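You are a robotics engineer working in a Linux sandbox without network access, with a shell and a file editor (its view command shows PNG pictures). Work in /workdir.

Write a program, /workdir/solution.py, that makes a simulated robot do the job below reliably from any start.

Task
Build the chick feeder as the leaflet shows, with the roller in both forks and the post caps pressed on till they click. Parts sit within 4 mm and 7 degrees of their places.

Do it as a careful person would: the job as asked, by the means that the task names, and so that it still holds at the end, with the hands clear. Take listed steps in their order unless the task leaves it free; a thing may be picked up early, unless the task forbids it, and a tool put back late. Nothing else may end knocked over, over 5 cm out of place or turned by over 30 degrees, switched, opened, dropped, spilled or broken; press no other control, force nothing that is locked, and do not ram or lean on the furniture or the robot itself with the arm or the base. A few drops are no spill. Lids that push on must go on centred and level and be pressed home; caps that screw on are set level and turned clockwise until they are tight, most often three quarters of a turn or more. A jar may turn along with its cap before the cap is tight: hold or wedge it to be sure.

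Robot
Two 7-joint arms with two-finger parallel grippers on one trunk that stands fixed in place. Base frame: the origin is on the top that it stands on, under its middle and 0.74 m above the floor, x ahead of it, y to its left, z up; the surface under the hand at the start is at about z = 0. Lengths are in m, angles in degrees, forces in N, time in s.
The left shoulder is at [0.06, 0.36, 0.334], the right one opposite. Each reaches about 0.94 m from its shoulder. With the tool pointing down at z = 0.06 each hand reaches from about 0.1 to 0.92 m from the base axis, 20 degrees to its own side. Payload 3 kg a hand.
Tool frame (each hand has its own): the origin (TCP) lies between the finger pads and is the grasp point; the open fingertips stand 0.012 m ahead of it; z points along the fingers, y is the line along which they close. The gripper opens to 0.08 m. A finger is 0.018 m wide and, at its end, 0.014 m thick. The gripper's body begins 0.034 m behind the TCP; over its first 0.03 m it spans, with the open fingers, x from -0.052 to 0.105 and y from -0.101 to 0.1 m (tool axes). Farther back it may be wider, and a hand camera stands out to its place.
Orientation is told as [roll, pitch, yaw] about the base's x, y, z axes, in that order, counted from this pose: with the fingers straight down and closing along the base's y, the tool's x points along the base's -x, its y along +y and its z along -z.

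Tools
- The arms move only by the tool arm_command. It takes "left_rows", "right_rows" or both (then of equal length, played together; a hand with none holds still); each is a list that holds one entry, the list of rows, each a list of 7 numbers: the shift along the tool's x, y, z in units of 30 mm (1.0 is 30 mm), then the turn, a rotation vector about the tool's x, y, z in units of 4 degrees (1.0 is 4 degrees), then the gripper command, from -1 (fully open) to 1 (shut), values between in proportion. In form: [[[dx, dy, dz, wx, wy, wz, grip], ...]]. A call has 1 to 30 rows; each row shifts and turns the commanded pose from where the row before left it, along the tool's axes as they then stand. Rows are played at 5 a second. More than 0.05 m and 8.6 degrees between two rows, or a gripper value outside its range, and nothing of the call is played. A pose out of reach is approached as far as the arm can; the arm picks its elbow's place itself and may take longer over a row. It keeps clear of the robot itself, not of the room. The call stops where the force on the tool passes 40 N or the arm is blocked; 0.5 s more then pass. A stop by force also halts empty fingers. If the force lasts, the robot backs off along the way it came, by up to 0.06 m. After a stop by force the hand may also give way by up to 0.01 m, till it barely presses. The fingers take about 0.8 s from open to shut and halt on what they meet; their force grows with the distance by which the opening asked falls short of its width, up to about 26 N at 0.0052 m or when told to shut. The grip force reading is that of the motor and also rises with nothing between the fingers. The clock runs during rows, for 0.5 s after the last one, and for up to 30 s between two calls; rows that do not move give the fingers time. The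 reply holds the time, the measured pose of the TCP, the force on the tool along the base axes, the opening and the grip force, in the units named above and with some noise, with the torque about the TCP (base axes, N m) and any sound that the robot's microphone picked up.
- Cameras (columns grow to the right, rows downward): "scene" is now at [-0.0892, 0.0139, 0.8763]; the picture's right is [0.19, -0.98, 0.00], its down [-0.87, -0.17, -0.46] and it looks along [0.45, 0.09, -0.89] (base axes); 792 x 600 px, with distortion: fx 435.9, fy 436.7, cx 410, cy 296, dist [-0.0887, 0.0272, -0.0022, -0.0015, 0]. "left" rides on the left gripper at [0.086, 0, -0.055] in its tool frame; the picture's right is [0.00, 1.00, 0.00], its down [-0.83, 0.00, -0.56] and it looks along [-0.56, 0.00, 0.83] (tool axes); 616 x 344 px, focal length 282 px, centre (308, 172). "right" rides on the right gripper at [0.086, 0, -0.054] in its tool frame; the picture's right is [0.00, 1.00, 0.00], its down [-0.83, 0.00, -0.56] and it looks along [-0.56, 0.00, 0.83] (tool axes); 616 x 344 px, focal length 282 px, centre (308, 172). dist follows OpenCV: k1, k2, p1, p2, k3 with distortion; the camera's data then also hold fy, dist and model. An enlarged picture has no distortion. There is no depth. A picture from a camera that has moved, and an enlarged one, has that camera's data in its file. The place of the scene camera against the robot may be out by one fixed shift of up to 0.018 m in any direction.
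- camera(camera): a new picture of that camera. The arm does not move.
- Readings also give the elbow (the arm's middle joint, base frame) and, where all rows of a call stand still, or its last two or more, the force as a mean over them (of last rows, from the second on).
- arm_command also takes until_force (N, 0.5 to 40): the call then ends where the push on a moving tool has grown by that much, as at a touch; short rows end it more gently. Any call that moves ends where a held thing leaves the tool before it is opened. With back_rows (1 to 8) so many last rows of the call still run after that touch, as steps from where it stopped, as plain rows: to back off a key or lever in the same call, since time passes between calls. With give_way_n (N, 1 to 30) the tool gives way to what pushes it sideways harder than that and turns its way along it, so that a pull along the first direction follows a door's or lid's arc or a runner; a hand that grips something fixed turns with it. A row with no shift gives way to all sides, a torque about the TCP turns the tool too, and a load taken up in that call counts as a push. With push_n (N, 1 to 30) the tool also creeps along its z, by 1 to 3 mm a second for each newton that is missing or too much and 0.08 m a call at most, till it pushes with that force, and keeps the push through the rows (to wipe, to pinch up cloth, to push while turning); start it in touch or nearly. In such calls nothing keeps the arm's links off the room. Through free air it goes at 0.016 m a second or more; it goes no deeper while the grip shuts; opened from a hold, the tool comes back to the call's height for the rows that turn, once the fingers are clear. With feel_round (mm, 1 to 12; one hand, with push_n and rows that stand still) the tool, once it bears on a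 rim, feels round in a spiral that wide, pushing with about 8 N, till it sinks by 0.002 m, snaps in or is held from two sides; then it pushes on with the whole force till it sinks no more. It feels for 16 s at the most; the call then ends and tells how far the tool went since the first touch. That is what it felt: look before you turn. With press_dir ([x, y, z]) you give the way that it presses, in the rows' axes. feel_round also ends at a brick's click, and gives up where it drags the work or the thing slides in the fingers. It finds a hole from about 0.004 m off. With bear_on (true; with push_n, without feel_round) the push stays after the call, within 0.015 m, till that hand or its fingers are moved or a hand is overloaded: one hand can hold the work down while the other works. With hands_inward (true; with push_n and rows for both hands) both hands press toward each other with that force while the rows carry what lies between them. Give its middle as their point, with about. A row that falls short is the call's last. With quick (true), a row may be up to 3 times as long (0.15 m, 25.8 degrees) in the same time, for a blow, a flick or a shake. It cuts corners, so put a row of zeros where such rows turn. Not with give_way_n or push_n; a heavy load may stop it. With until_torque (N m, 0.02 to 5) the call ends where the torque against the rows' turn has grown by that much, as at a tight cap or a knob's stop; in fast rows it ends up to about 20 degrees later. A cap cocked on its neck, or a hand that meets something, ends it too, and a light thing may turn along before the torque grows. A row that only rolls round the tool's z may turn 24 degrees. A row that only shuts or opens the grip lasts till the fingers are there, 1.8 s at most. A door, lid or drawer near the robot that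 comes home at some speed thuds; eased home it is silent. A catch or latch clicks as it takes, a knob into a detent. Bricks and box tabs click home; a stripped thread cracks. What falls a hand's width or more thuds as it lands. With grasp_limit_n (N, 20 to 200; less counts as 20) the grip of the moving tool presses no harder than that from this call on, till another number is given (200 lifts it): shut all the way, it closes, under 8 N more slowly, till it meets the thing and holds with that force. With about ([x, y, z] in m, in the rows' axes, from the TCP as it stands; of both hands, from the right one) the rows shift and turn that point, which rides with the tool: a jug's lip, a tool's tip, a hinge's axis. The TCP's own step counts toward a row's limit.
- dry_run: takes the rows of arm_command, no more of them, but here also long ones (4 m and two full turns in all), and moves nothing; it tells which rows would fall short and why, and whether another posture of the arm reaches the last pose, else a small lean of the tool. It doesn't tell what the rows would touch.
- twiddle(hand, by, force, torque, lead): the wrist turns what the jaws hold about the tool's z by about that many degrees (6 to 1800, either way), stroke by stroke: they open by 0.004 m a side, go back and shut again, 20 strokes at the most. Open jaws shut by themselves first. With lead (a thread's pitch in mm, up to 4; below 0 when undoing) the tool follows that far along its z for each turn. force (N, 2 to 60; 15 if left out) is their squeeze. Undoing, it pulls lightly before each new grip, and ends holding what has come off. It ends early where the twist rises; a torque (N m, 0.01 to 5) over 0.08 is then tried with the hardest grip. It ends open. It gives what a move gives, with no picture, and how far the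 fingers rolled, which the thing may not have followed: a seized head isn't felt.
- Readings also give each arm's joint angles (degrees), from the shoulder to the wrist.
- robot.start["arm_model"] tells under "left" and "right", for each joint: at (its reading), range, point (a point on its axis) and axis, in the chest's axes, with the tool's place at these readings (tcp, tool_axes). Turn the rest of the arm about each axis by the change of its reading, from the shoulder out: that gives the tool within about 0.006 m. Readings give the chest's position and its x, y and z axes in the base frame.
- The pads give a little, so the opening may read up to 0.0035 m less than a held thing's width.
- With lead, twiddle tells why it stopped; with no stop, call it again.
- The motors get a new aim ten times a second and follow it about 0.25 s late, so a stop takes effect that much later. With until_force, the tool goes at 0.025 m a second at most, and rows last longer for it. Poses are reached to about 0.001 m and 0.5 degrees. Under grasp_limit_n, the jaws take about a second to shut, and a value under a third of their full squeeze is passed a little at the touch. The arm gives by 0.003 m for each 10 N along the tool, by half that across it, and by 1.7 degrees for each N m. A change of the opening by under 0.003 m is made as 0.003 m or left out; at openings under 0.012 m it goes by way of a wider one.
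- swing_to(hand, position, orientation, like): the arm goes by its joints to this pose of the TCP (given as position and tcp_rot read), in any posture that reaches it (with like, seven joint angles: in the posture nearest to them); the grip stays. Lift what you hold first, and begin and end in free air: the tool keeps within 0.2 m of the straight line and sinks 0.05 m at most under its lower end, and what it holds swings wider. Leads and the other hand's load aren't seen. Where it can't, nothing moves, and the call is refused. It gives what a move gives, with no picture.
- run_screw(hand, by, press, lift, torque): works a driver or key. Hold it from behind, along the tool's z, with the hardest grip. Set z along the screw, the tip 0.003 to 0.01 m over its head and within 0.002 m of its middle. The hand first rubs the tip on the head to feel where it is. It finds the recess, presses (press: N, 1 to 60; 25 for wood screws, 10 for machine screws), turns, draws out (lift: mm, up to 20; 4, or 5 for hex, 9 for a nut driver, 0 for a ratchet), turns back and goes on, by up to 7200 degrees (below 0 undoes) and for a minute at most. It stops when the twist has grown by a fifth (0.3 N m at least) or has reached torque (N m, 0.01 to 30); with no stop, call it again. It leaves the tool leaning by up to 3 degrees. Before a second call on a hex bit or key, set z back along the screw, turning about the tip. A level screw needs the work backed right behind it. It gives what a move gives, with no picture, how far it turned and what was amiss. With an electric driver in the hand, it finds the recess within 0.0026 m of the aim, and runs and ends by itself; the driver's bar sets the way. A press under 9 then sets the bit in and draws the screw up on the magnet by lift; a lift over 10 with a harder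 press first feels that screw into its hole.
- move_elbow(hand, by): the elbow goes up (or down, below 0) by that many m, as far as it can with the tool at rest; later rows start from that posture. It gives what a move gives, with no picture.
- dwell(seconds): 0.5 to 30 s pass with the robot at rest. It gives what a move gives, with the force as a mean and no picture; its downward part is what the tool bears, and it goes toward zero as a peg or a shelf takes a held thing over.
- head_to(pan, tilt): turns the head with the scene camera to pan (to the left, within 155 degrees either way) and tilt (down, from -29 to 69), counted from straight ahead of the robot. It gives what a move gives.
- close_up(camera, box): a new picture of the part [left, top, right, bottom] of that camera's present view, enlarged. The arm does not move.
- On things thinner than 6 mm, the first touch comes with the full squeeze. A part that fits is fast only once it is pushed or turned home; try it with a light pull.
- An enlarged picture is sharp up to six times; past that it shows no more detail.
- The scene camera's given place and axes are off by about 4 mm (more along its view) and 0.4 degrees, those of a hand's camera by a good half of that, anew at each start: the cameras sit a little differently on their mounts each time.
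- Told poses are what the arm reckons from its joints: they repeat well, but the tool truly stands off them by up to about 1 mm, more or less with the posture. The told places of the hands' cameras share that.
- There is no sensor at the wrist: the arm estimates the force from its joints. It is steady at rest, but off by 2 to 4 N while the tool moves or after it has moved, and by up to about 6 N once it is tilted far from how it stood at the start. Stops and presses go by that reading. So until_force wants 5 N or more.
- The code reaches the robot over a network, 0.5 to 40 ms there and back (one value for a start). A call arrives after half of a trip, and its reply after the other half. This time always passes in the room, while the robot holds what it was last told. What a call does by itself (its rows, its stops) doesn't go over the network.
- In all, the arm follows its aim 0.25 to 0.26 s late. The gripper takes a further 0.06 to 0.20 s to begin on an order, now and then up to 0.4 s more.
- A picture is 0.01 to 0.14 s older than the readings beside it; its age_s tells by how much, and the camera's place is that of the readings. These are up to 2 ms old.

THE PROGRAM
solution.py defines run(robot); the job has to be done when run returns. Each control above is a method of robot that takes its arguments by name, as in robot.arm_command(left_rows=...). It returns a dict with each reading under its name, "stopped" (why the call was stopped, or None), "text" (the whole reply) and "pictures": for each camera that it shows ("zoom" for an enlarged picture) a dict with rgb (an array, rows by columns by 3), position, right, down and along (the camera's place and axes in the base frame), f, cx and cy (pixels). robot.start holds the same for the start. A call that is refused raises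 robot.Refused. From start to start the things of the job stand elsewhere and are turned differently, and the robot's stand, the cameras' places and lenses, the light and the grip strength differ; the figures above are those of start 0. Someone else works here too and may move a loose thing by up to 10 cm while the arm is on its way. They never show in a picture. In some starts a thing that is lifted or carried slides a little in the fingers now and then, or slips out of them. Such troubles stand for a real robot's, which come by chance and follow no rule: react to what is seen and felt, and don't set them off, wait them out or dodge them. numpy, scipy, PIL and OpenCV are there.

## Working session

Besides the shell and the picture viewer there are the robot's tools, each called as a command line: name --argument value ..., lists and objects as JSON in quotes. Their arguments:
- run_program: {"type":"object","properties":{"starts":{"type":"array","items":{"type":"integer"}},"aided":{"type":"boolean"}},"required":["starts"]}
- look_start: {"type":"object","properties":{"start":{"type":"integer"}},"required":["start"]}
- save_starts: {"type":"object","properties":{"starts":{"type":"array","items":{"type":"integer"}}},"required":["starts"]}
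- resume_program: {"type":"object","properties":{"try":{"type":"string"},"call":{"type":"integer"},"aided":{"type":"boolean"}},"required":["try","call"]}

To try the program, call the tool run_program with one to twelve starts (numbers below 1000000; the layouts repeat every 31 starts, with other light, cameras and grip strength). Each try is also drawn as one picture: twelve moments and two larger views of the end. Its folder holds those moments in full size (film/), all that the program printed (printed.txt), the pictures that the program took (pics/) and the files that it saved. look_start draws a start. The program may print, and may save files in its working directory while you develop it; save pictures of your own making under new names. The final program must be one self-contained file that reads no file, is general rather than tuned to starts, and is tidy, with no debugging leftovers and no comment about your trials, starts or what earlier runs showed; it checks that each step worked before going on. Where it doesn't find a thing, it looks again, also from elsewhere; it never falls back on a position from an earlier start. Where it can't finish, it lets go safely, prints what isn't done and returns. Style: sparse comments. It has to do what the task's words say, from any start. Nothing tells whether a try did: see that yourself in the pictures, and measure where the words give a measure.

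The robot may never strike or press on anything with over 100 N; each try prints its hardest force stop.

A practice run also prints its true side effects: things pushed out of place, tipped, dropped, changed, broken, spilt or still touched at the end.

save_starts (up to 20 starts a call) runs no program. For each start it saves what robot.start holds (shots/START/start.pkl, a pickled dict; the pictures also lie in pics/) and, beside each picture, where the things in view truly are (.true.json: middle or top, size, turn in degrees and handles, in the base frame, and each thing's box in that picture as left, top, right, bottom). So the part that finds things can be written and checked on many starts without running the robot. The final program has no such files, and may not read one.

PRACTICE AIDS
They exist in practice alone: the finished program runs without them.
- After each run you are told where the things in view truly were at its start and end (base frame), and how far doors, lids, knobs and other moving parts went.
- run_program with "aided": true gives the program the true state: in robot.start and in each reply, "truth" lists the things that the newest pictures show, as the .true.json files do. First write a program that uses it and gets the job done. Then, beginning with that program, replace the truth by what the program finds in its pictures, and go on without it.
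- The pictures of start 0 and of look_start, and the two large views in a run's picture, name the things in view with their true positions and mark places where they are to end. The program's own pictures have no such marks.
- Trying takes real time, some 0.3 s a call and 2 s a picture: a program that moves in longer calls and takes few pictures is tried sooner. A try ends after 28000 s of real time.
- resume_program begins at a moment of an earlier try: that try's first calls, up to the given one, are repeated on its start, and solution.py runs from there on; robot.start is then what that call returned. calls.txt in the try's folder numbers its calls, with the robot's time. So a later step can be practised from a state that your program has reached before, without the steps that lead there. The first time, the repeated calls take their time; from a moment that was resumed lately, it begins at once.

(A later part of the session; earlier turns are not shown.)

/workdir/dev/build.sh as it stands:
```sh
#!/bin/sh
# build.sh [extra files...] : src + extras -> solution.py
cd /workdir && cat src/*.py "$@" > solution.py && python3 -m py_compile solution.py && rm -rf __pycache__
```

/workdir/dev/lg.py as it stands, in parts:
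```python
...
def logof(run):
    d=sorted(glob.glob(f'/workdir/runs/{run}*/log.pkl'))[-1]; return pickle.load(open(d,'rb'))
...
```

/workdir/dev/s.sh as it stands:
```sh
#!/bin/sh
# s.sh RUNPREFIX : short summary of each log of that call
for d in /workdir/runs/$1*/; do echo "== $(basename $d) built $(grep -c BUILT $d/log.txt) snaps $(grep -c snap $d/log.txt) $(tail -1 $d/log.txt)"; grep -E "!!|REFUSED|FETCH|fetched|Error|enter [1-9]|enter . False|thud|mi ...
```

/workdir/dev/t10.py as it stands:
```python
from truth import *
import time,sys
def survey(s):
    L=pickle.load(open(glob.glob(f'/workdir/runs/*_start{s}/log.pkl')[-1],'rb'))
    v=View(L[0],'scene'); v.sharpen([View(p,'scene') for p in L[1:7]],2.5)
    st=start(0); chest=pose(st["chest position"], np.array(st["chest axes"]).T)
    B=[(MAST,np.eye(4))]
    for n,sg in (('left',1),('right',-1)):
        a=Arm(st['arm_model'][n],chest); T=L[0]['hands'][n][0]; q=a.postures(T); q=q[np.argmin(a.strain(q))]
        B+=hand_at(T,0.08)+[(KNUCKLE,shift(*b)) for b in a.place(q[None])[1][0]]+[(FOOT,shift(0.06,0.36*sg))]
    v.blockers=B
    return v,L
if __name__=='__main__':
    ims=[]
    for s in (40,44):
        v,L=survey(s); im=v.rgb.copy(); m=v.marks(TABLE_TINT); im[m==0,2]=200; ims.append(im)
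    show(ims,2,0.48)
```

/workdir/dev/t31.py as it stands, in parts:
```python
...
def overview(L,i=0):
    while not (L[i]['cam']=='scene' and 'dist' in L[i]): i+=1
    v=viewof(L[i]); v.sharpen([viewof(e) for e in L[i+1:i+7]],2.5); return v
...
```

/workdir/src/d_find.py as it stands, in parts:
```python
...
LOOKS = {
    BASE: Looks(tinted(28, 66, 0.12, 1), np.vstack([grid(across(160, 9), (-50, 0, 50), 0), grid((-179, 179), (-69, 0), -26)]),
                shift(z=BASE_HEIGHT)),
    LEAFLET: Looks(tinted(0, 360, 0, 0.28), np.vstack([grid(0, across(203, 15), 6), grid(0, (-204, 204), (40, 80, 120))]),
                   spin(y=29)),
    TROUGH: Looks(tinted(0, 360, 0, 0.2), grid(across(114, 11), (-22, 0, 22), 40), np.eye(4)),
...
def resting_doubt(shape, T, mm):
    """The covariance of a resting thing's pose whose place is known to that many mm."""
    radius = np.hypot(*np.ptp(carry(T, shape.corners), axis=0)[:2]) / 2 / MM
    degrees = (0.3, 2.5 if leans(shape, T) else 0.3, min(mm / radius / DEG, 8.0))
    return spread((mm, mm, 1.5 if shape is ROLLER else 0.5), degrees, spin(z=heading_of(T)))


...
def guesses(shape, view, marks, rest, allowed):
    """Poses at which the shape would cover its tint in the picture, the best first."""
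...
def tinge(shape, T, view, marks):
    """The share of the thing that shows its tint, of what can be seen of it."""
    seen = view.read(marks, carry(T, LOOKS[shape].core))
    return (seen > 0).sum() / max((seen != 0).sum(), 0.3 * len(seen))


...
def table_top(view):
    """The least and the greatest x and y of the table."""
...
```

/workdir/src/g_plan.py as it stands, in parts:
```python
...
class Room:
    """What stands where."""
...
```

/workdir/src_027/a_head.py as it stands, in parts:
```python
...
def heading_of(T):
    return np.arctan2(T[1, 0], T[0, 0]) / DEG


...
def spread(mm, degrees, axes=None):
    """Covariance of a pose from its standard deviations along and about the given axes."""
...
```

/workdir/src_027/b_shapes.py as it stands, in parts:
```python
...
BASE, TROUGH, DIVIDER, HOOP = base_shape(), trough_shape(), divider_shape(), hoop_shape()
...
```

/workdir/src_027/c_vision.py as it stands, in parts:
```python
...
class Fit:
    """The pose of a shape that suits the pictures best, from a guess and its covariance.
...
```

run_program --starts '[17,22,23,24,25,26,27,28,29,30]' --aided true

```text
start 17: the program ran to its end; ended at 626 s after 489 calls; force stops 0; side effects: none; picture: runs/032_start17/film.png
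truly, at the start (base frame, m): feed trough middle [0.138, 0.053, 0.02], turned -107.0 degrees; wire hoop middle [0.415, -0.249, 0.052], turned -90.0 degrees; wire hoop middle [0.415, -0.293, 0.052], turned -90.0 degrees; wire hoop middle [0.415, -0.337, 0.052], turned -90.0 degrees; wire hoop middle [0.415, -0.381, 0.052], turned -90.0 degrees; wire hoop middle [0.415, -0.425, 0.052], turned -90.0 degrees; trough divider middle [0.28, -0.25, 0.033], turned -90.0 degrees; forked post middle [0.375, 0.38, 0.076], turned -90.0 degrees; trough divider middle [0.28, -0.3, 0.033], turned -90.0 degrees; forked post middle [0.375, 0.305, 0.076], turned -90.0 degrees; guard roller middle [0.504, 0.026, 0.013], turned -98.0 degrees; post cap middle [0.304, -0.406, 0.009], turned 64.0 degrees; post cap middle [0.119, -0.195, 0.009], turned -3.0 degrees; leaflet middle [0.666, -0.072, 0.133], turned -88.0 degrees; feeder base middle [0.385, -0.01, 0.019], turned -90.0 degrees
truly, at the end (base frame, m): feed trough middle [0.386, -0.011, 0.051], turned -90.0 degrees; wire hoop middle [0.385, -0.105, 0.064], turned -90.0 degrees; wire hoop middle [0.386, -0.058, 0.064], turned -90.0 degrees; wire hoop middle [0.385, -0.01, 0.064], turned -90.0 degrees; wire hoop middle [0.386, 0.086, 0.064], turned -90.0 degrees; wire hoop middle [0.386, 0.04, 0.064], turned -90.0 degrees; trough divider middle [0.386, -0.035, 0.063], turned -90.0 degrees; forked post middle [0.385, 0.133, 0.087], turned -90.0 degrees; trough divider middle [0.387, 0.013, 0.063], turned -90.0 degrees; forked post middle [0.385, -0.153, 0.087], turned -90.0 degrees; guard roller middle [0.386, -0.011, 0.136], turned 90.0 degrees; post cap middle [0.385, 0.133, 0.16], turned 0.0 degrees; post cap middle [0.385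, -0.153, 0.16], turned 1.0 degrees
The feeder is built.

start 22: the program ran to its end; ended at 588 s after 481 calls; force stops 0; side effects: none; picture: runs/032_start22/film.png
truly, at the start (base frame, m): feed trough middle [0.237, 0.162, 0.02], turned 104.0 degrees; wire hoop middle [0.415, -0.049, 0.052], turned -90.0 degrees; wire hoop middle [0.415, -0.093, 0.052], turned -90.0 degrees; wire hoop middle [0.415, -0.137, 0.052], turned -90.0 degrees; wire hoop middle [0.415, -0.181, 0.052], turned -90.0 degrees; wire hoop middle [0.415, -0.225, 0.052], turned -90.0 degrees; trough divider middle [0.28, -0.05, 0.033], turned -90.0 degrees; forked post middle [0.375, 0.58, 0.076], turned -90.0 degrees; trough divider middle [0.28, -0.1, 0.033], turned -90.0 degrees; forked post middle [0.375, 0.505, 0.076], turned -90.0 degrees; guard roller middle [0.34, 0.435, 0.017], turned 0.0 degrees; post cap middle [0.064, 0.056, 0.009], turned -2.0 degrees; post cap middle [0.181, 0.0, 0.009], turned 102.0 degrees; leaflet middle [0.665, 0.287, 0.133], turned -89.0 degrees; feeder base middle [0.385, 0.19, 0.019], turned -90.0 degrees
truly, at the end (base frame, m): feed trough middle [0.385, 0.191, 0.051], turned 90.0 degrees; wire hoop middle [0.386, 0.238, 0.064], turned -90.0 degrees; wire hoop middle [0.385, 0.095, 0.064], turned -90.0 degrees; wire hoop middle [0.385, 0.142, 0.064], turned -90.0 degrees; wire hoop middle [0.385, 0.19, 0.064], turned -90.0 degrees; wire hoop middle [0.385, 0.288, 0.064], turned -90.0 degrees; trough divider middle [0.385, 0.167, 0.063], turned -90.0 degrees; forked post middle [0.385, 0.047, 0.087], turned 90.0 degrees; trough divider middle [0.385, 0.215, 0.063], turned -90.0 degrees; forked post middle [0.385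, 0.333, 0.087], turned -90.0 degrees; guard roller middle [0.386, 0.188, 0.136], turned 90.0 degrees; post cap middle [0.385, 0.333, 0.16], turned 90.0 degrees; post cap middle [0.385, 0.047, 0.16], turned 90.0 degrees
The feeder is built.

start 23: the program ran to its end; ended at 550 s after 439 calls; force stops 0; side effects: none; picture: runs/032_start23/film.png
truly, at the start (base frame, m): feed trough middle [0.149, 0.111, 0.02], turned -11.0 degrees; wire hoop middle [0.415, -0.15, 0.052], turned -90.0 degrees; wire hoop middle [0.415, -0.194, 0.052], turned -90.0 degrees; wire hoop middle [0.415, -0.238, 0.052], turned -90.0 degrees; wire hoop middle [0.415, -0.282, 0.052], turned -90.0 degrees; wire hoop middle [0.415, -0.326, 0.052], turned -90.0 degrees; trough divider middle [0.28, -0.15, 0.033], turned -90.0 degrees; forked post middle [0.375, 0.48, 0.076], turned -90.0 degrees; trough divider middle [0.28, -0.2, 0.033], turned -90.0 degrees; forked post middle [0.375, 0.405, 0.076], turned -90.0 degrees; guard roller middle [0.34, 0.335, 0.017], turned 0.0 degrees; post cap middle [0.233, -0.091, 0.009], turned 102.0 degrees; post cap middle [0.195, -0.223, 0.009], turned -144.0 degrees; leaflet middle [0.601, 0.012, 0.133], turned -83.0 degrees; feeder base middle [0.385, 0.09, 0.019], turned -90.0 degrees
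truly, at the end (base frame, m): feed trough middle [0.384, 0.091, 0.051], turned -90.0 degrees; wire hoop middle [0.385, -0.008, 0.064], turned -90.0 degrees; wire hoop middle [0.385, 0.04, 0.064], turned -90.0 degrees; wire hoop middle [0.385, 0.09, 0.064], turned -90.0 degrees; wire hoop middle [0.385, 0.138, 0.064], turned -90.0 degrees; wire hoop middle [0.385, 0.187, 0.064], turned -90.0 degrees; trough divider middle [0.384, 0.067, 0.063], turned -90.0 degrees; forked post middle [0.385, -0.053, 0.087], turned 90.0 degrees; trough divider middle [0.384, 0.114, 0.063], turned -90.0 degrees; forked post middle [0.385, 0.233, 0.087], turned -90.0 degrees; guard roller middle [0.386, 0.091, 0.136], turned -90.0 degrees; post cap middle [0.385, 0.233, 0.16], turned -180.0 degrees; post cap middle [0.385, -0.053, 0.16], turned -89.0 degrees
The feeder is built.

start 24: the program ran to its end; ended at 552 s after 453 calls; force stops 0; side effects: none; picture: runs/032_start24/film.png
truly, at the start (base frame, m): feed trough middle [0.176, 0.132, 0.02], turned 54.0 degrees; wire hoop middle [0.415, -0.15, 0.052], turned -90.0 degrees; wire hoop middle [0.415, -0.194, 0.052], turned -90.0 degrees; wire hoop middle [0.415, -0.238, 0.052], turned -90.0 degrees; wire hoop middle [0.415, -0.282, 0.052], turned -90.0 degrees; wire hoop middle [0.415, -0.326, 0.052], turned -90.0 degrees; trough divider middle [0.28, -0.15, 0.033], turned -90.0 degrees; forked post middle [0.375, 0.48, 0.076], turned -90.0 degrees; trough divider middle [0.28, -0.2, 0.033], turned -90.0 degrees; forked post middle [0.375, 0.405, 0.076], turned -90.0 degrees; guard roller middle [0.34, 0.335, 0.017], turned 0.0 degrees; post cap middle [0.139, -0.05, 0.009], turned -106.0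 degrees; post cap middle [0.306, -0.356, 0.009], turned 144.0 degrees; leaflet middle [0.67, 0.016, 0.133], turned -81.0 degrees; feeder base middle [0.385, 0.09, 0.019], turned -90.0 degrees
truly, at the end (base frame, m): feed trough middle [0.384, 0.09, 0.051], turned 90.0 degrees; wire hoop middle [0.386, -0.006, 0.064], turned -90.0 degrees; wire hoop middle [0.385, 0.09, 0.064], turned -90.0 degrees; wire hoop middle [0.385, 0.042, 0.064], turned -90.0 degrees; wire hoop middle [0.385, 0.138, 0.064], turned -90.0 degrees; wire hoop middle [0.385, 0.186, 0.064], turned -90.0 degrees; trough divider middle [0.384, 0.066, 0.063], turned -90.0 degrees; forked post middle [0.385, -0.053, 0.087], turned 90.0 degrees; trough divider middle [0.384, 0.114, 0.063], turned -91.0 degrees; forked post middle [0.384, 0.233, 0.087], turned -90.0 degrees; guard roller middle [0.385, 0.089, 0.136], turned -90.0 degrees; post cap middle [0.384, 0.233, 0.16], turned 1.0 degrees; post cap middle [0.385, -0.053, 0.16], turned -180.0 degrees
The feeder is built.

start 25: the program ran to its end; ended at 631 s after 512 calls; force stops 0; side effects: none; picture: runs/032_start25/film.png
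truly, at the start (base frame, m): feed trough middle [0.151, 0.118, 0.02], turned -123.0 degrees; wire hoop middle [0.415, -0.049, 0.052], turned -90.0 degrees; wire hoop middle [0.415, -0.093, 0.052], turned -90.0 degrees; wire hoop middle [0.415, -0.137, 0.052], turned -90.0 degrees; wire hoop middle [0.415, -0.181, 0.052], turned -90.0 degrees; wire hoop middle [0.415, -0.225, 0.052], turned -90.0 degrees; trough divider middle [0.28, -0.05, 0.033], turned -90.0 degrees; forked post middle [0.375, 0.58, 0.076], turned -90.0 degrees; trough divider middle [0.28, -0.1, 0.033], turned -90.0 degrees; forked post middle [0.375, 0.505, 0.076], turned -90.0 degrees; guard roller middle [0.256, 0.52, 0.013], turned 118.0 degrees; post cap middle [0.101, -0.055, 0.009], turned 52.0 degrees; post cap middle [0.101, -0.177, 0.009], turned -37.0 degrees; leaflet middle [0.626, 0.198, 0.133], turned -96.0 degrees; feeder base middle [0.385, 0.19, 0.019], turned -90.0 degrees
truly, at the end (base frame, m): feed trough middle [0.385, 0.191, 0.051], turned 90.0 degrees; wire hoop middle [0.386, 0.238, 0.064], turned -89.0 degrees; wire hoop middle [0.386, 0.096, 0.064], turned -90.0 degrees; wire hoop middle [0.385, 0.142, 0.064], turned -90.0 degrees; wire hoop middle [0.386, 0.19, 0.064], turned -90.0 degrees; wire hoop middle [0.386, 0.286, 0.064], turned -90.0 degrees; trough divider middle [0.385, 0.166, 0.063], turned -90.0 degrees; forked post middle [0.386, 0.047, 0.087], turned -90.0 degrees; trough divider middle [0.385, 0.215, 0.063], turned -90.0 degrees; forked post middle [0.385, 0.333, 0.087], turned -90.0 degrees; guard roller middle [0.385, 0.189, 0.136], turned 90.0 degrees; post cap middle [0.385, 0.333, 0.16], turned 90.0 degrees; post cap middle [0.386, 0.047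, 0.16], turned -90.0 degrees
The feeder is built.

start 26: the program ran to its end; ended at 707 s after 534 calls; force stops 0; side effects: none; picture: runs/032_start26/film.png
truly, at the start (base frame, m): feed trough middle [0.163, 0.148, 0.02], turned 143.0 degrees; wire hoop middle [0.415, -0.15, 0.052], turned -90.0 degrees; wire hoop middle [0.415, -0.194, 0.052], turned -90.0 degrees; wire hoop middle [0.415, -0.238, 0.052], turned -90.0 degrees; wire hoop middle [0.415, -0.282, 0.052], turned -90.0 degrees; wire hoop middle [0.415, -0.326, 0.052], turned -90.0 degrees; trough divider middle [0.28, -0.15, 0.033], turned -90.0 degrees; forked post middle [0.375, 0.48, 0.076], turned -90.0 degrees; trough divider middle [0.28, -0.2, 0.033], turned -90.0 degrees; forked post middle [0.375, 0.405, 0.076], turned -90.0 degrees; guard roller middle [0.227, 0.429, 0.013], turned 78.0 degrees; post cap middle [0.423, -0.406, 0.009], turned -170.0 degrees; post cap middle [0.226, -0.058, 0.009], turned 38.0 degrees; leaflet middle [0.633, 0.09, 0.133], turned -80.0 degrees; feeder base middle [0.385, 0.09, 0.019], turned -90.0 degrees
truly, at the end (base frame, m): feed trough middle [0.383, 0.089, 0.051], turned 90.0 degrees; wire hoop middle [0.384, -0.005, 0.064], turned -90.0 degrees; wire hoop middle [0.384, 0.088, 0.064], turned -90.0 degrees; wire hoop middle [0.384, 0.041, 0.064], turned -90.0 degrees; wire hoop middle [0.384, 0.137, 0.064], turned -90.0 degrees; wire hoop middle [0.385, 0.186, 0.064], turned -90.0 degrees; trough divider middle [0.384, 0.065, 0.063], turned -90.0 degrees; forked post middle [0.384, -0.054, 0.087], turned 90.0 degrees; trough divider middle [0.383, 0.112, 0.063], turned -90.0 degrees; forked post middle [0.385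, 0.233, 0.087], turned -90.0 degrees; guard roller middle [0.385, 0.089, 0.136], turned 90.0 degrees; post cap middle [0.384, -0.055, 0.16], turned -90.0 degrees; post cap middle [0.385, 0.233, 0.16], turned 1.0 degrees
The feeder is built.

start 27: the program ran to its end; ended at 585 s after 477 calls; force stops 0; side effects: none; picture: runs/032_start27/film.png
truly, at the start (base frame, m): feed trough middle [0.186, 0.121, 0.02], turned 130.0 degrees; wire hoop middle [0.415, -0.15, 0.052], turned -90.0 degrees; wire hoop middle [0.415, -0.194, 0.052], turned -90.0 degrees; wire hoop middle [0.415, -0.238, 0.052], turned -90.0 degrees; wire hoop middle [0.415, -0.282, 0.052], turned -90.0 degrees; wire hoop middle [0.415, -0.326, 0.052], turned -90.0 degrees; trough divider middle [0.28, -0.15, 0.033], turned -90.0 degrees; forked post middle [0.375, 0.48, 0.076], turned -90.0 degrees; trough divider middle [0.28, -0.2, 0.033], turned -90.0 degrees; forked post middle [0.375, 0.405, 0.076], turned -90.0 degrees; guard roller middle [0.34, 0.335, 0.017], turned 0.0 degrees; post cap middle [0.087, -0.135, 0.009], turned -71.0 degrees; post cap middle [0.52, -0.31, 0.009], turned -42.0 degrees; leaflet middle [0.609, 0.168, 0.133], turned -90.0 degrees; feeder base middle [0.385, 0.09, 0.019], turned -90.0 degrees
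truly, at the end (base frame, m): feed trough middle [0.384, 0.09, 0.051], turned 90.0 degrees; wire hoop middle [0.385, -0.005, 0.064], turned -90.0 degrees; wire hoop middle [0.385, 0.09, 0.064], turned -90.0 degrees; wire hoop middle [0.385, 0.042, 0.064], turned -90.0 degrees; wire hoop middle [0.386, 0.138, 0.064], turned -90.0 degrees; wire hoop middle [0.385, 0.186, 0.064], turned -90.0 degrees; trough divider middle [0.384, 0.066, 0.063], turned -90.0 degrees; forked post middle [0.385, -0.053, 0.087], turned 90.0 degrees; trough divider middle [0.384, 0.114, 0.063], turned -90.0 degrees; forked post middle [0.385, 0.233, 0.087], turned -90.0 degrees; guard roller middle [0.386, 0.092, 0.136], turned -90.0 degrees; post cap middle [0.385, -0.053, 0.16], turned 0.0 degrees; post cap middle [0.385, 0.233, 0.16], turned 1.0 degrees
The feeder is built.

start 28: the program ran to its end; ended at 52 s after 21 calls; force stops 0; side effects: none; picture: runs/032_start28/film.png
truly, at the start (base frame, m): feed trough middle [0.148, 0.171, 0.02], turned -152.0 degrees; wire hoop middle [0.415, -0.15, 0.052], turned -90.0 degrees; wire hoop middle [0.415, -0.194, 0.052], turned -90.0 degrees; wire hoop middle [0.415, -0.238, 0.052], turned -90.0 degrees; wire hoop middle [0.415, -0.282, 0.052], turned -90.0 degrees; wire hoop middle [0.415, -0.326, 0.052], turned -90.0 degrees; trough divider middle [0.28, -0.15, 0.033], turned -90.0 degrees; forked post middle [0.375, 0.48, 0.076], turned -90.0 degrees; trough divider middle [0.28, -0.2, 0.033], turned -90.0 degrees; forked post middle [0.375, 0.405, 0.076], turned -90.0 degrees; guard roller middle [0.34, 0.335, 0.017], turned 0.0 degrees; post cap middle [0.275, -0.273, 0.009], turned 1.0 degrees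; post cap middle [0.165, -0.258, 0.009], turned 98.0 degrees; feeder base middle [0.385, 0.09, 0.019], turned -90.0 degrees; leaflet middle [0.638, 0.005, 0.133], turned -98.0 degrees
truly, at the end (base frame, m): feed trough middle [0.148, 0.171, 0.02], turned -152.0 degrees; wire hoop middle [0.415, -0.15, 0.052], turned -90.0 degrees; wire hoop middle [0.415, -0.194, 0.052], turned -90.0 degrees; wire hoop middle [0.415, -0.238, 0.052], turned -90.0 degrees; wire hoop middle [0.415, -0.282, 0.052], turned -90.0 degrees; wire hoop middle [0.415, -0.326, 0.052], turned -90.0 degrees; trough divider middle [0.28, -0.15, 0.033], turned -90.0 degrees; forked post middle [0.375, 0.48, 0.076], turned -90.0 degrees; trough divider middle [0.28, -0.2, 0.033], turned -90.0 degrees; forked post middle [0.375, 0.405, 0.076], turned -90.0 degrees; guard roller middle [0.34, 0.335, 0.017], turned 0.0 degrees; post cap middle [0.275, -0.273, 0.009], turned 1.0 degrees; post cap middle [0.165, -0.258, 0.009], turned 98.0 degrees
Stopped: the left camera did not see the base.
Not done: trough, divider, divider, hoop, hoop, hoop, hoop, hoop, post, post, roller, cap, cap.

start 29: the program ran to its end; ended at 630 s after 472 calls; force stops 0; side effects: none; picture: runs/032_start29/film.png
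truly, at the start (base frame, m): feed trough middle [0.17, 0.158, 0.02], turned -147.0 degrees; wire hoop middle [0.415, -0.15, 0.052], turned -90.0 degrees; wire hoop middle [0.415, -0.194, 0.052], turned -90.0 degrees; wire hoop middle [0.415, -0.238, 0.052], turned -90.0 degrees; wire hoop middle [0.415, -0.282, 0.052], turned -90.0 degrees; wire hoop middle [0.415, -0.326, 0.052], turned -90.0 degrees; trough divider middle [0.28, -0.15, 0.033], turned -90.0 degrees; forked post middle [0.375, 0.48, 0.076], turned -90.0 degrees; trough divider middle [0.28, -0.2, 0.033], turned -90.0 degrees; forked post middle [0.375, 0.405, 0.076], turned -90.0 degrees; guard roller middle [0.287, 0.465, 0.013], turned -95.0 degrees; post cap middle [0.264, -0.277, 0.009], turned -87.0 degrees; post cap middle [0.276, -0.433, 0.009], turned 47.0 degrees; leaflet middle [0.66, 0.016, 0.133], turned -87.0 degrees; feeder base middle [0.385, 0.09, 0.019], turned -90.0 degrees
truly, at the end (base frame, m): feed trough middle [0.383, 0.09, 0.051], turned -90.0 degrees; wire hoop middle [0.384, -0.006, 0.064], turned -90.0 degrees; wire hoop middle [0.385, 0.042, 0.064], turned -90.0 degrees; wire hoop middle [0.385, 0.092, 0.064], turned -90.0 degrees; wire hoop middle [0.384, 0.138, 0.064], turned -90.0 degrees; wire hoop middle [0.384, 0.186, 0.064], turned -90.0 degrees; trough divider middle [0.383, 0.066, 0.063], turned -89.0 degrees; forked post middle [0.384, -0.053, 0.087], turned 90.0 degrees; trough divider middle [0.383, 0.113, 0.063], turned -90.0 degrees; forked post middle [0.384, 0.233, 0.087], turned -90.0 degrees; guard roller middle [0.384, 0.092, 0.136], turned 90.0 degrees; post cap middle [0.384, -0.053, 0.16], turned -90.0 degrees; post cap middle [0.384,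 0.233, 0.16], turned 1.0 degrees
The feeder is built.

start 30: the program ran to its end; ended at 610 s after 472 calls; force stops 0; side effects: none; picture: runs/032_start30/film.png
truly, at the start (base frame, m): feed trough middle [0.158, -0.103, 0.02], turned 74.0 degrees; wire hoop middle [0.415, -0.349, 0.052], turned -90.0 degrees; wire hoop middle [0.415, -0.393, 0.052], turned -90.0 degrees; wire hoop middle [0.415, -0.437, 0.052], turned -90.0 degrees; wire hoop middle [0.415, -0.481, 0.052], turned -90.0 degrees; wire hoop middle [0.415, -0.525, 0.052], turned -90.0 degrees; trough divider middle [0.28, -0.35, 0.033], turned -90.0 degrees; forked post middle [0.375, 0.28, 0.076], turned -90.0 degrees; trough divider middle [0.28, -0.4, 0.033], turned -90.0 degrees; forked post middle [0.375, 0.205, 0.076], turned -90.0 degrees; guard roller middle [0.297, 0.27, 0.013], turned -94.0 degrees; post cap middle [0.229, -0.263, 0.009], turned 12.0 degrees; leaflet middle [0.588, -0.188, 0.133], turned -90.0 degrees; feeder base middle [0.385, -0.11, 0.019], turned -90.0 degrees
truly, at the end (base frame, m): feed trough middle [0.385, -0.111, 0.051], turned 90.0 degrees; wire hoop middle [0.385, -0.014, 0.064], turned -90.0 degrees; wire hoop middle [0.385, -0.204, 0.064], turned -90.0 degrees; wire hoop middle [0.385, -0.158, 0.064], turned -90.0 degrees; wire hoop middle [0.386, -0.11, 0.064], turned -90.0 degrees; wire hoop middle [0.386, -0.062, 0.064], turned -90.0 degrees; trough divider middle [0.384, -0.135, 0.063], turned -90.0 degrees; forked post middle [0.385, 0.033, 0.087], turned -90.0 degrees; trough divider middle [0.385, -0.087, 0.063], turned -90.0 degrees; forked post middle [0.385, -0.253, 0.087], turned -90.0 degrees; guard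 roller middle [0.385, -0.11, 0.136], turned -90.0 degrees; post cap middle [0.385, 0.033, 0.16], turned 0.0 degrees; post cap middle [0.385, -0.253, 0.16], turned 0.0 degrees
The feeder is built.
```

```bash
cd /workdir; N=14 dev/s.sh 032
```

```text
== 032_start17 built 13 snaps 2 END t=626 calls 489 real 697 cpu 82
 FETCH roller [507.7 26.8 15.0][0.0 0.0 82.0]
 fetched True [551.2 358.8 14.0][0.1 0.3 82.3]
 enter 1 True -6.0
== 032_start22 built 13 snaps 2 END t=588 calls 481 real 639 cpu 79
 FETCH cap [64.9 56.3 -0.0][0.0 0.0 178.4]
 fetched True [230.2 -239.2 -0.4][-0.1 0.2 -91.7]
 !! Moved the divider has been moved
 #389 REFUSED swing_to {'hand': 'left', 'position': [0.42787173757971836, 0.5199189078319699, 0.126985688580484
 !! Refusal the left arm cannot swing there: it found no way there; nothing moved
 #392 REFUSED swing_to {'hand': 'left', 'position': [0.4439669949567643, 0.5203949596594579, 0.2424649200220381
 !! Refusal the left arm cannot swing there: it found no way there; nothing moved
== 032_start23 built 13 snaps 2 END t=550 calls 439 real 631 cpu 74
== 032_start24 built 13 snaps 2 END t=552 calls 453 real 610 cpu 70
== 032_start25 built 13 snaps 2 END t=631 calls 512 real 710 cpu 84
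 enter 1 True -5.4
 !! Dropped the post slipped out of the fingers
 #425 REFUSED swing_to {'hand': 'left', 'position': [0.33849935267013453, 0.5751828447386913, 0.188830081040177
 !! Refusal the left arm cannot swing there: it found no way there; nothing moved
 #426 REFUSED swing_to {'hand': 'left', 'position': [0.38861094515856465, 0.5800330993028858, 0.125545699078103
 !! Refusal the left arm cannot swing there: it found no way there; nothing moved
== 032_start26 built 13 snaps 2 END t=708 calls 534 real 755 cpu 120
 FETCH roller [227.5 430.8 15.0][0.0 0.0 -101.5]
 !! Blocked there is no clear way for the left arm
 FETCH roller [227.7 429.6 14.0][0.0 0.5 -101.8]
 #83 REFUSED swing_to {'hand': 'left', 'position': [0.21723133936825512, 0.7676184062192029, 0.1825509522164629
 !! Refusal the left arm cannot swing there: it found no way there; nothing moved
 #84 REFUSED swing_to {'hand': 'left', 'position': [0.24722028037150617, 0.7495302044474317, 0.1592959899377100
 !! Refusal the left arm cannot swing there: it found no way there; nothing moved
 fetched True [390.0 599.6 13.6][0.0 -0.3 -12.0]
== 032_start27 built 13 snaps 2 END t=584 calls 477 real 650 cpu 77
 !! Moved the hoop has been moved
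== 032_start28 built 0 snaps 0 END t=52 calls 21 real 150 cpu 26
 !! Trouble the left camera did not see the base
== 032_start29 built 13 snaps 2 END t=630 calls 472 real 711 cpu 105
 !! Moved the divider has been moved
== 032_start30 built 13 snaps 2 END t=610 calls 472 real 685 cpu 104
 FETCH cap [90.0 -508.7 0.0][0.0 0.0 145.8]
 #51 REFUSED swing_to {'hand': 'right', 'position': [0.3104944628139801, -0.6403354242212642, 0.056710168593073
 !! Refusal the right arm cannot swing there: it found no way there; nothing moved
 #52 REFUSED swing_to {'hand': 'right', 'position': [0.26109307143143673, -0.6948151885334357, 0.06085792603136
 !! Refusal the right arm cannot swing there: it found no way there; nothing moved
 #54 REFUSED swing_to {'hand': 'right', 'position': [0.26109307143143673, -0.6948151885334357, 0.06085792603136
 !! Refusal the right arm cannot swing there: it found no way there; nothing moved
 fetched True [310.0 -639.9 -0.0][-0.0 -0.1 145.7]
```

```bash
cd /workdir && cat runs/032_start28/log.txt | cut -c1-200; grep -B3 -A4 "has been moved" runs/032_start22/log.txt runs/032_start27/log.txt runs/032_start29/log.txt runs/029_start16/log.txt | cut -d/ -f2- | cut -c1-210; cd dev; python3 lg.py 032_start28 3o 0.7 0 7 8 9 10
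```

```text
  !! Trouble the left camera did not see the base
END t=52 calls 21 real 150 cpu 26
032_start22/log.txt-  sight pic 40 0.61 0.72 [0.11 0.03 -0.05][-0.00 0.00 0.20] err[-0.2 -0.5 -0.1] tilt 0
032_start22/log.txt-  sight pic 41 0.51 0.66 [0.19 0.16 -0.14][0.03 -0.01 -0.20] err[-0.0 -0.3 -0.2] tilt 0
032_start22/log.txt-  #119 t=176 arm_c l {'until_force': 7} [279.8 -100.4 55.9] F [-0.4, 0.5, 0.1] w 0.0234  
032_start22/log.txt:  !! Moved the divider has been moved
032_start22/log.txt-  REVIEWED t=183 pic 50 [('post', '[377 584 3]'), ('post', '[377 508 3]'), ('roller', '[344 439 15]'), ('cap', '[183 0 -0]'), ('cap', '[230 -239 -0]'), ('divider', '[279 -99 4]')] missing []
032_start22/log.txt-#130 t=183 PICK divider left cost 1.4 tool [0.0 0.0 52.0][0.0 -0.0 -90.0] part [278.8 -99.4 4.0][0.0 0.0 90.3]
032_start22/log.txt-  sight pic 50 0.80 0.80 [0.04 -0.38 -0.03][0.01 0.01 -0.16] err[-1.1 0.2 -0.0] tilt 0
032_start22/log.txt-  sight pic 51 0.57 0.67 [1.07 -0.08 -1.03][0.03 -0.04 0.16] err[-0.1 0.1 -1.1] tilt 0
--
032_start27/log.txt-  BUILT hoop 0.69 [1.00 0.41 1.40][0.36 0.67 -0.34] err[0.7 0.0 1.2] tilt 0
032_start27/log.txt-#248 t=322 PICK hoop right cost 0.7 tool [0.0 0.0 93.7][0.0 -0.0 -90.0] part [421.9 -328.0 3.7][0.0 -2.7 90.7]
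032_start27/log.txt-  sight pic 91 0.68 0.76 [1.93 6.00 0.08][0.57 0.04 -0.47] err[8.8 1.3 -0.3] tilt 3
032_start27/log.txt:  !! Moved the hoop has been moved
032_start27/log.txt-  REVIEWED t=343 pic 101 [('post', '[383 490 3]'), ('post', '[382 413 3]'), ('roller', '[345 341 15]'), ('cap', '[88 -137 0]'), ('cap', '[528 -314 0]')] missing []
032_start27/log.txt-#267 t=343 PICK hoop left cost 0.6 tool [0.0 0.0 93.7][0.0 -0.0 90.0] part [414.6 -323.4 3.7][0.0 2.2 -89.9]
032_start27/log.txt-  sight pic 101 0.68 0.73 [-1.06 0.55 -0.05][0.95 0.00 -0.30] err[-1.5 0.5 -0.4] tilt 3
032_start27/log.txt-  sight pic 102 0.63 0.73 [1.61 0.11 -0.38][0.02 -0.04 0.21] err[0.1 0.6 -0.8] tilt 3
--
032_start29/log.txt-  BUILT trough 0.84 [-0.46 0.38 -0.63][0.05 -0.03 -0.03] err[-0.7 -0.3 -0.3] tilt 0
032_start29/log.txt-#80 t=160 PICK divider left cost 0.9 tool [0.0 0.0 52.0][0.0 -0.0 -90.0] part [290.9 -152.5 4.0][0.0 0.0 88.1]
032_start29/log.txt-  sight pic 30 0.56 0.61 [2.03 1.46 0.02][0.06 0.02 0.55] err[12.9 -1.0 0.0] tilt 0
032_start29/log.txt:  !! Moved the divider has been moved
032_start29/log.txt-  REVIEWED t=178 pic 39 [('divider', '[279 -200 4]'), ('post', '[376 481 3]'), ('post', '[376 405 3]'), ('roller', '[288 466 15]'), ('cap', '[264 -277 0]'), ('cap', '[276 -433 0]'), ('divide
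032_start29/log.txt-#98 t=178 PICK divider left cost 0.9 tool [0.0 0.0 52.0][0.0 -0.0 -90.0] part [278.4 -149.8 4.0][0.0 0.0 89.8]
032_start29/log.txt-  sight pic 39 0.78 0.76 [0.52 -1.11 0.02][-0.07 -0.00 0.56] err[-1.1 -0.9 0.0] tilt 0
032_start29/log.txt-  sight pic 40 0.60 0.67 [0.51 -0.11 -0.92][0.04 -0.03 -0.10] err[-0.6 -1.0 -0.9] tilt 0
--
029_start16/log.txt-  BUILT hoop 0.63 [0.58 1.19 0.71][-1.26 1.16 -0.29] err[1.8 -0.2 0.7] tilt 2
029_start16/log.txt-#232 t=306 PICK hoop right cost 1.5 tool [0.0 0.0 95.6][0.0 15.0 -90.0] part [371.9 -482.7 3.7][0.0 -1.5 90.8]
029_start16/log.txt-  sight pic 81 0.52 0.56 [-0.20 5.05 0.07][-1.35 -0.01 -1.93] err[6.6 -2.8 -0.2] tilt 3
029_start16/log.txt:  !! Moved the hoop has been moved
029_start16/log.txt-  REVIEWED t=318 pic 90 [('post', '[327 332 3]'), ('post', '[328 257 3]'), ('roller', '[86 144 15]'), ('cap', '[186 -257 0]'), ('cap', '[251 -494 0]')] missing []
029_start16/log.txt-#247 t=318 PICK hoop right cost 1.6 tool [0.0 0.0 95.6][-0.0 15.0 90.0] part [370.8 -391.7 3.7][0.0 2.0 -89.4]
029_start16/log.txt-  sight pic 90 0.62 0.70 [-3.04 5.46 0.03][0.46 -0.03 -1.09] err[2.7 -1.3 -0.3] tilt 3
029_start16/log.txt-  sight pic 91 0.66 0.74 [-2.98 2.31 0.03][1.39 -0.05 0.48] err[-0.3 -0.1 -0.4] tilt 3
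```

View /workdir/dev/m.png

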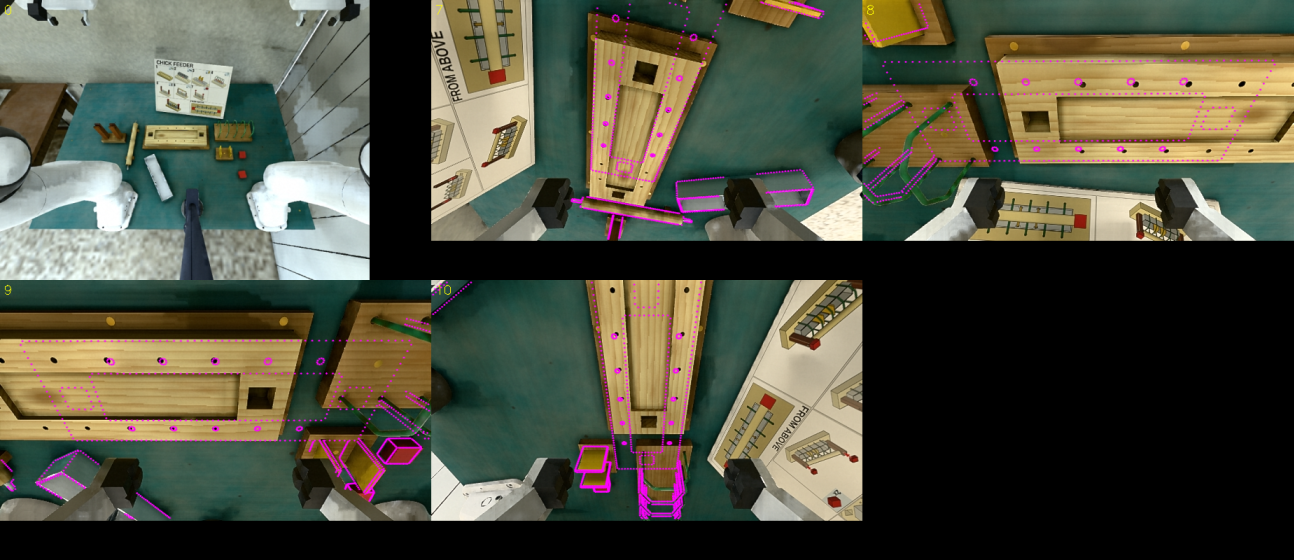

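```bash
cd /workdir && dev/build.sh; cd dev && cat > t34.py <<'E'
from t31 import *
L=logof(sys.argv[1]); v=overview(L); r=Room([],*table_top(v)); print(r.low,r.high)
marks=v.marks(LOOKS[BASE].tint)
for T in itertools.islice(guesses(BASE,v,marks,LOOKS[BASE].rests[0],r.on_table),6):
    f=Fit(BASE,T,resting_doubt(BASE,T,6)+spread((0,0,1.4),0),[v],tries=180); print(np.round(T[:2,3]*1000),round(heading_of(T)),np.round(f.T[:3,3]*1000),'%.2f %.2f %.2f'%(f.support,f.lengthwise,tinge(BASE,f.T,v,marks)))
im=v.rgb.copy(); im[marks>0]=im[marks>0]//2+np.uint8((120,0,120)); cv2.imwrite('m.png',np.vstack([v.rgb[560:900,450:1500],im[560:900,450:1500]])[...,::-1])
E
python3 t34.py 032_start28; cat t11.py
```

```text
[-0.086 -0.562] [0.815 0.736]
[360.  84.] 90 [352.  86.  37.] 0.26 0.20 1.00
[372. 162.] 87 [383. 166.  38.] 0.24 0.13 0.90
[390. -12.] -90 [383. -10.  37.] 0.47 0.38 0.90
[390. -96.] -90 [399. -99.  39.] 0.18 0.14 0.71
[ 390. -174.] -87 [ 395. -164.   39.] 0.20 0.22 0.68
[360. 252.] 93 [355. 258.  39.] 0.17 0.13 0.77
from t10 import *
def report(sh,fits,P):
    out=[]
    tr=[T for s,T in P if s is sh]
    for f in fits:
        if not tr: out.append('?%.2f'%f.support); continue
        d=[(apart(f.T@w,T),) for T in tr for w in sh.twins]; e=min(d,key=lambda a:a[0][0]*1000+a[0][1]/3)[0]
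        out.append('%.2f,%.2f/%.0fmm/%.0f'%(f.support,f.tinge,e[0]*1000,e[1]))
    return '%s(%d) '%(sh.name,len(tr))+' '.join(out)
for s in map(int,sys.argv[1:]):
    v,L=survey(s); t=time.time()
    P=placed(L[0]['truth'])
    lo,hi=table_top(v)
    on=lambda p:((p[:,:2]>lo)&(p[:,:2]<hi)).all(1)
    b=find(BASE,v,on); print(s,lo,hi,report(BASE,b,P),end=' ')
    B=[T for sh,T in P if sh is BASE][0]; b=min((b[0].T@w for w in BASE.twins),key=lambda T:apart(T,B)[1])
    v.T=B@inverse(b)@v.T; v.balance=colour_balance(v,B); others=[(BASE,B)]
    lf=find(LEAFLET,v,on,others); x=([x for x in things(s%31) if x['name']=='leaflet']+[dict(centre=0,yaw=0)])[0]
    print(v.balance,[('%.2f'%f.support,(f.T@spin(y=-29)@shift(0.0945))[:2,3]) for f in lf],x['centre'])
    v.blockers+=[(LEAFLET,lf[0].T)]
    o=[report(sh,find(sh,v,on,others,n+1),P) for sh,n in ((TROUGH,1),(DIVIDER,2),(POST,2),(ROLLER,1),(CAP,2),(HOOP,5))]
    print('  ',' | '.join(o[:3]),'\n  ',' | '.join(o[3:]),'%.1fs'%(time.time()-t))
```

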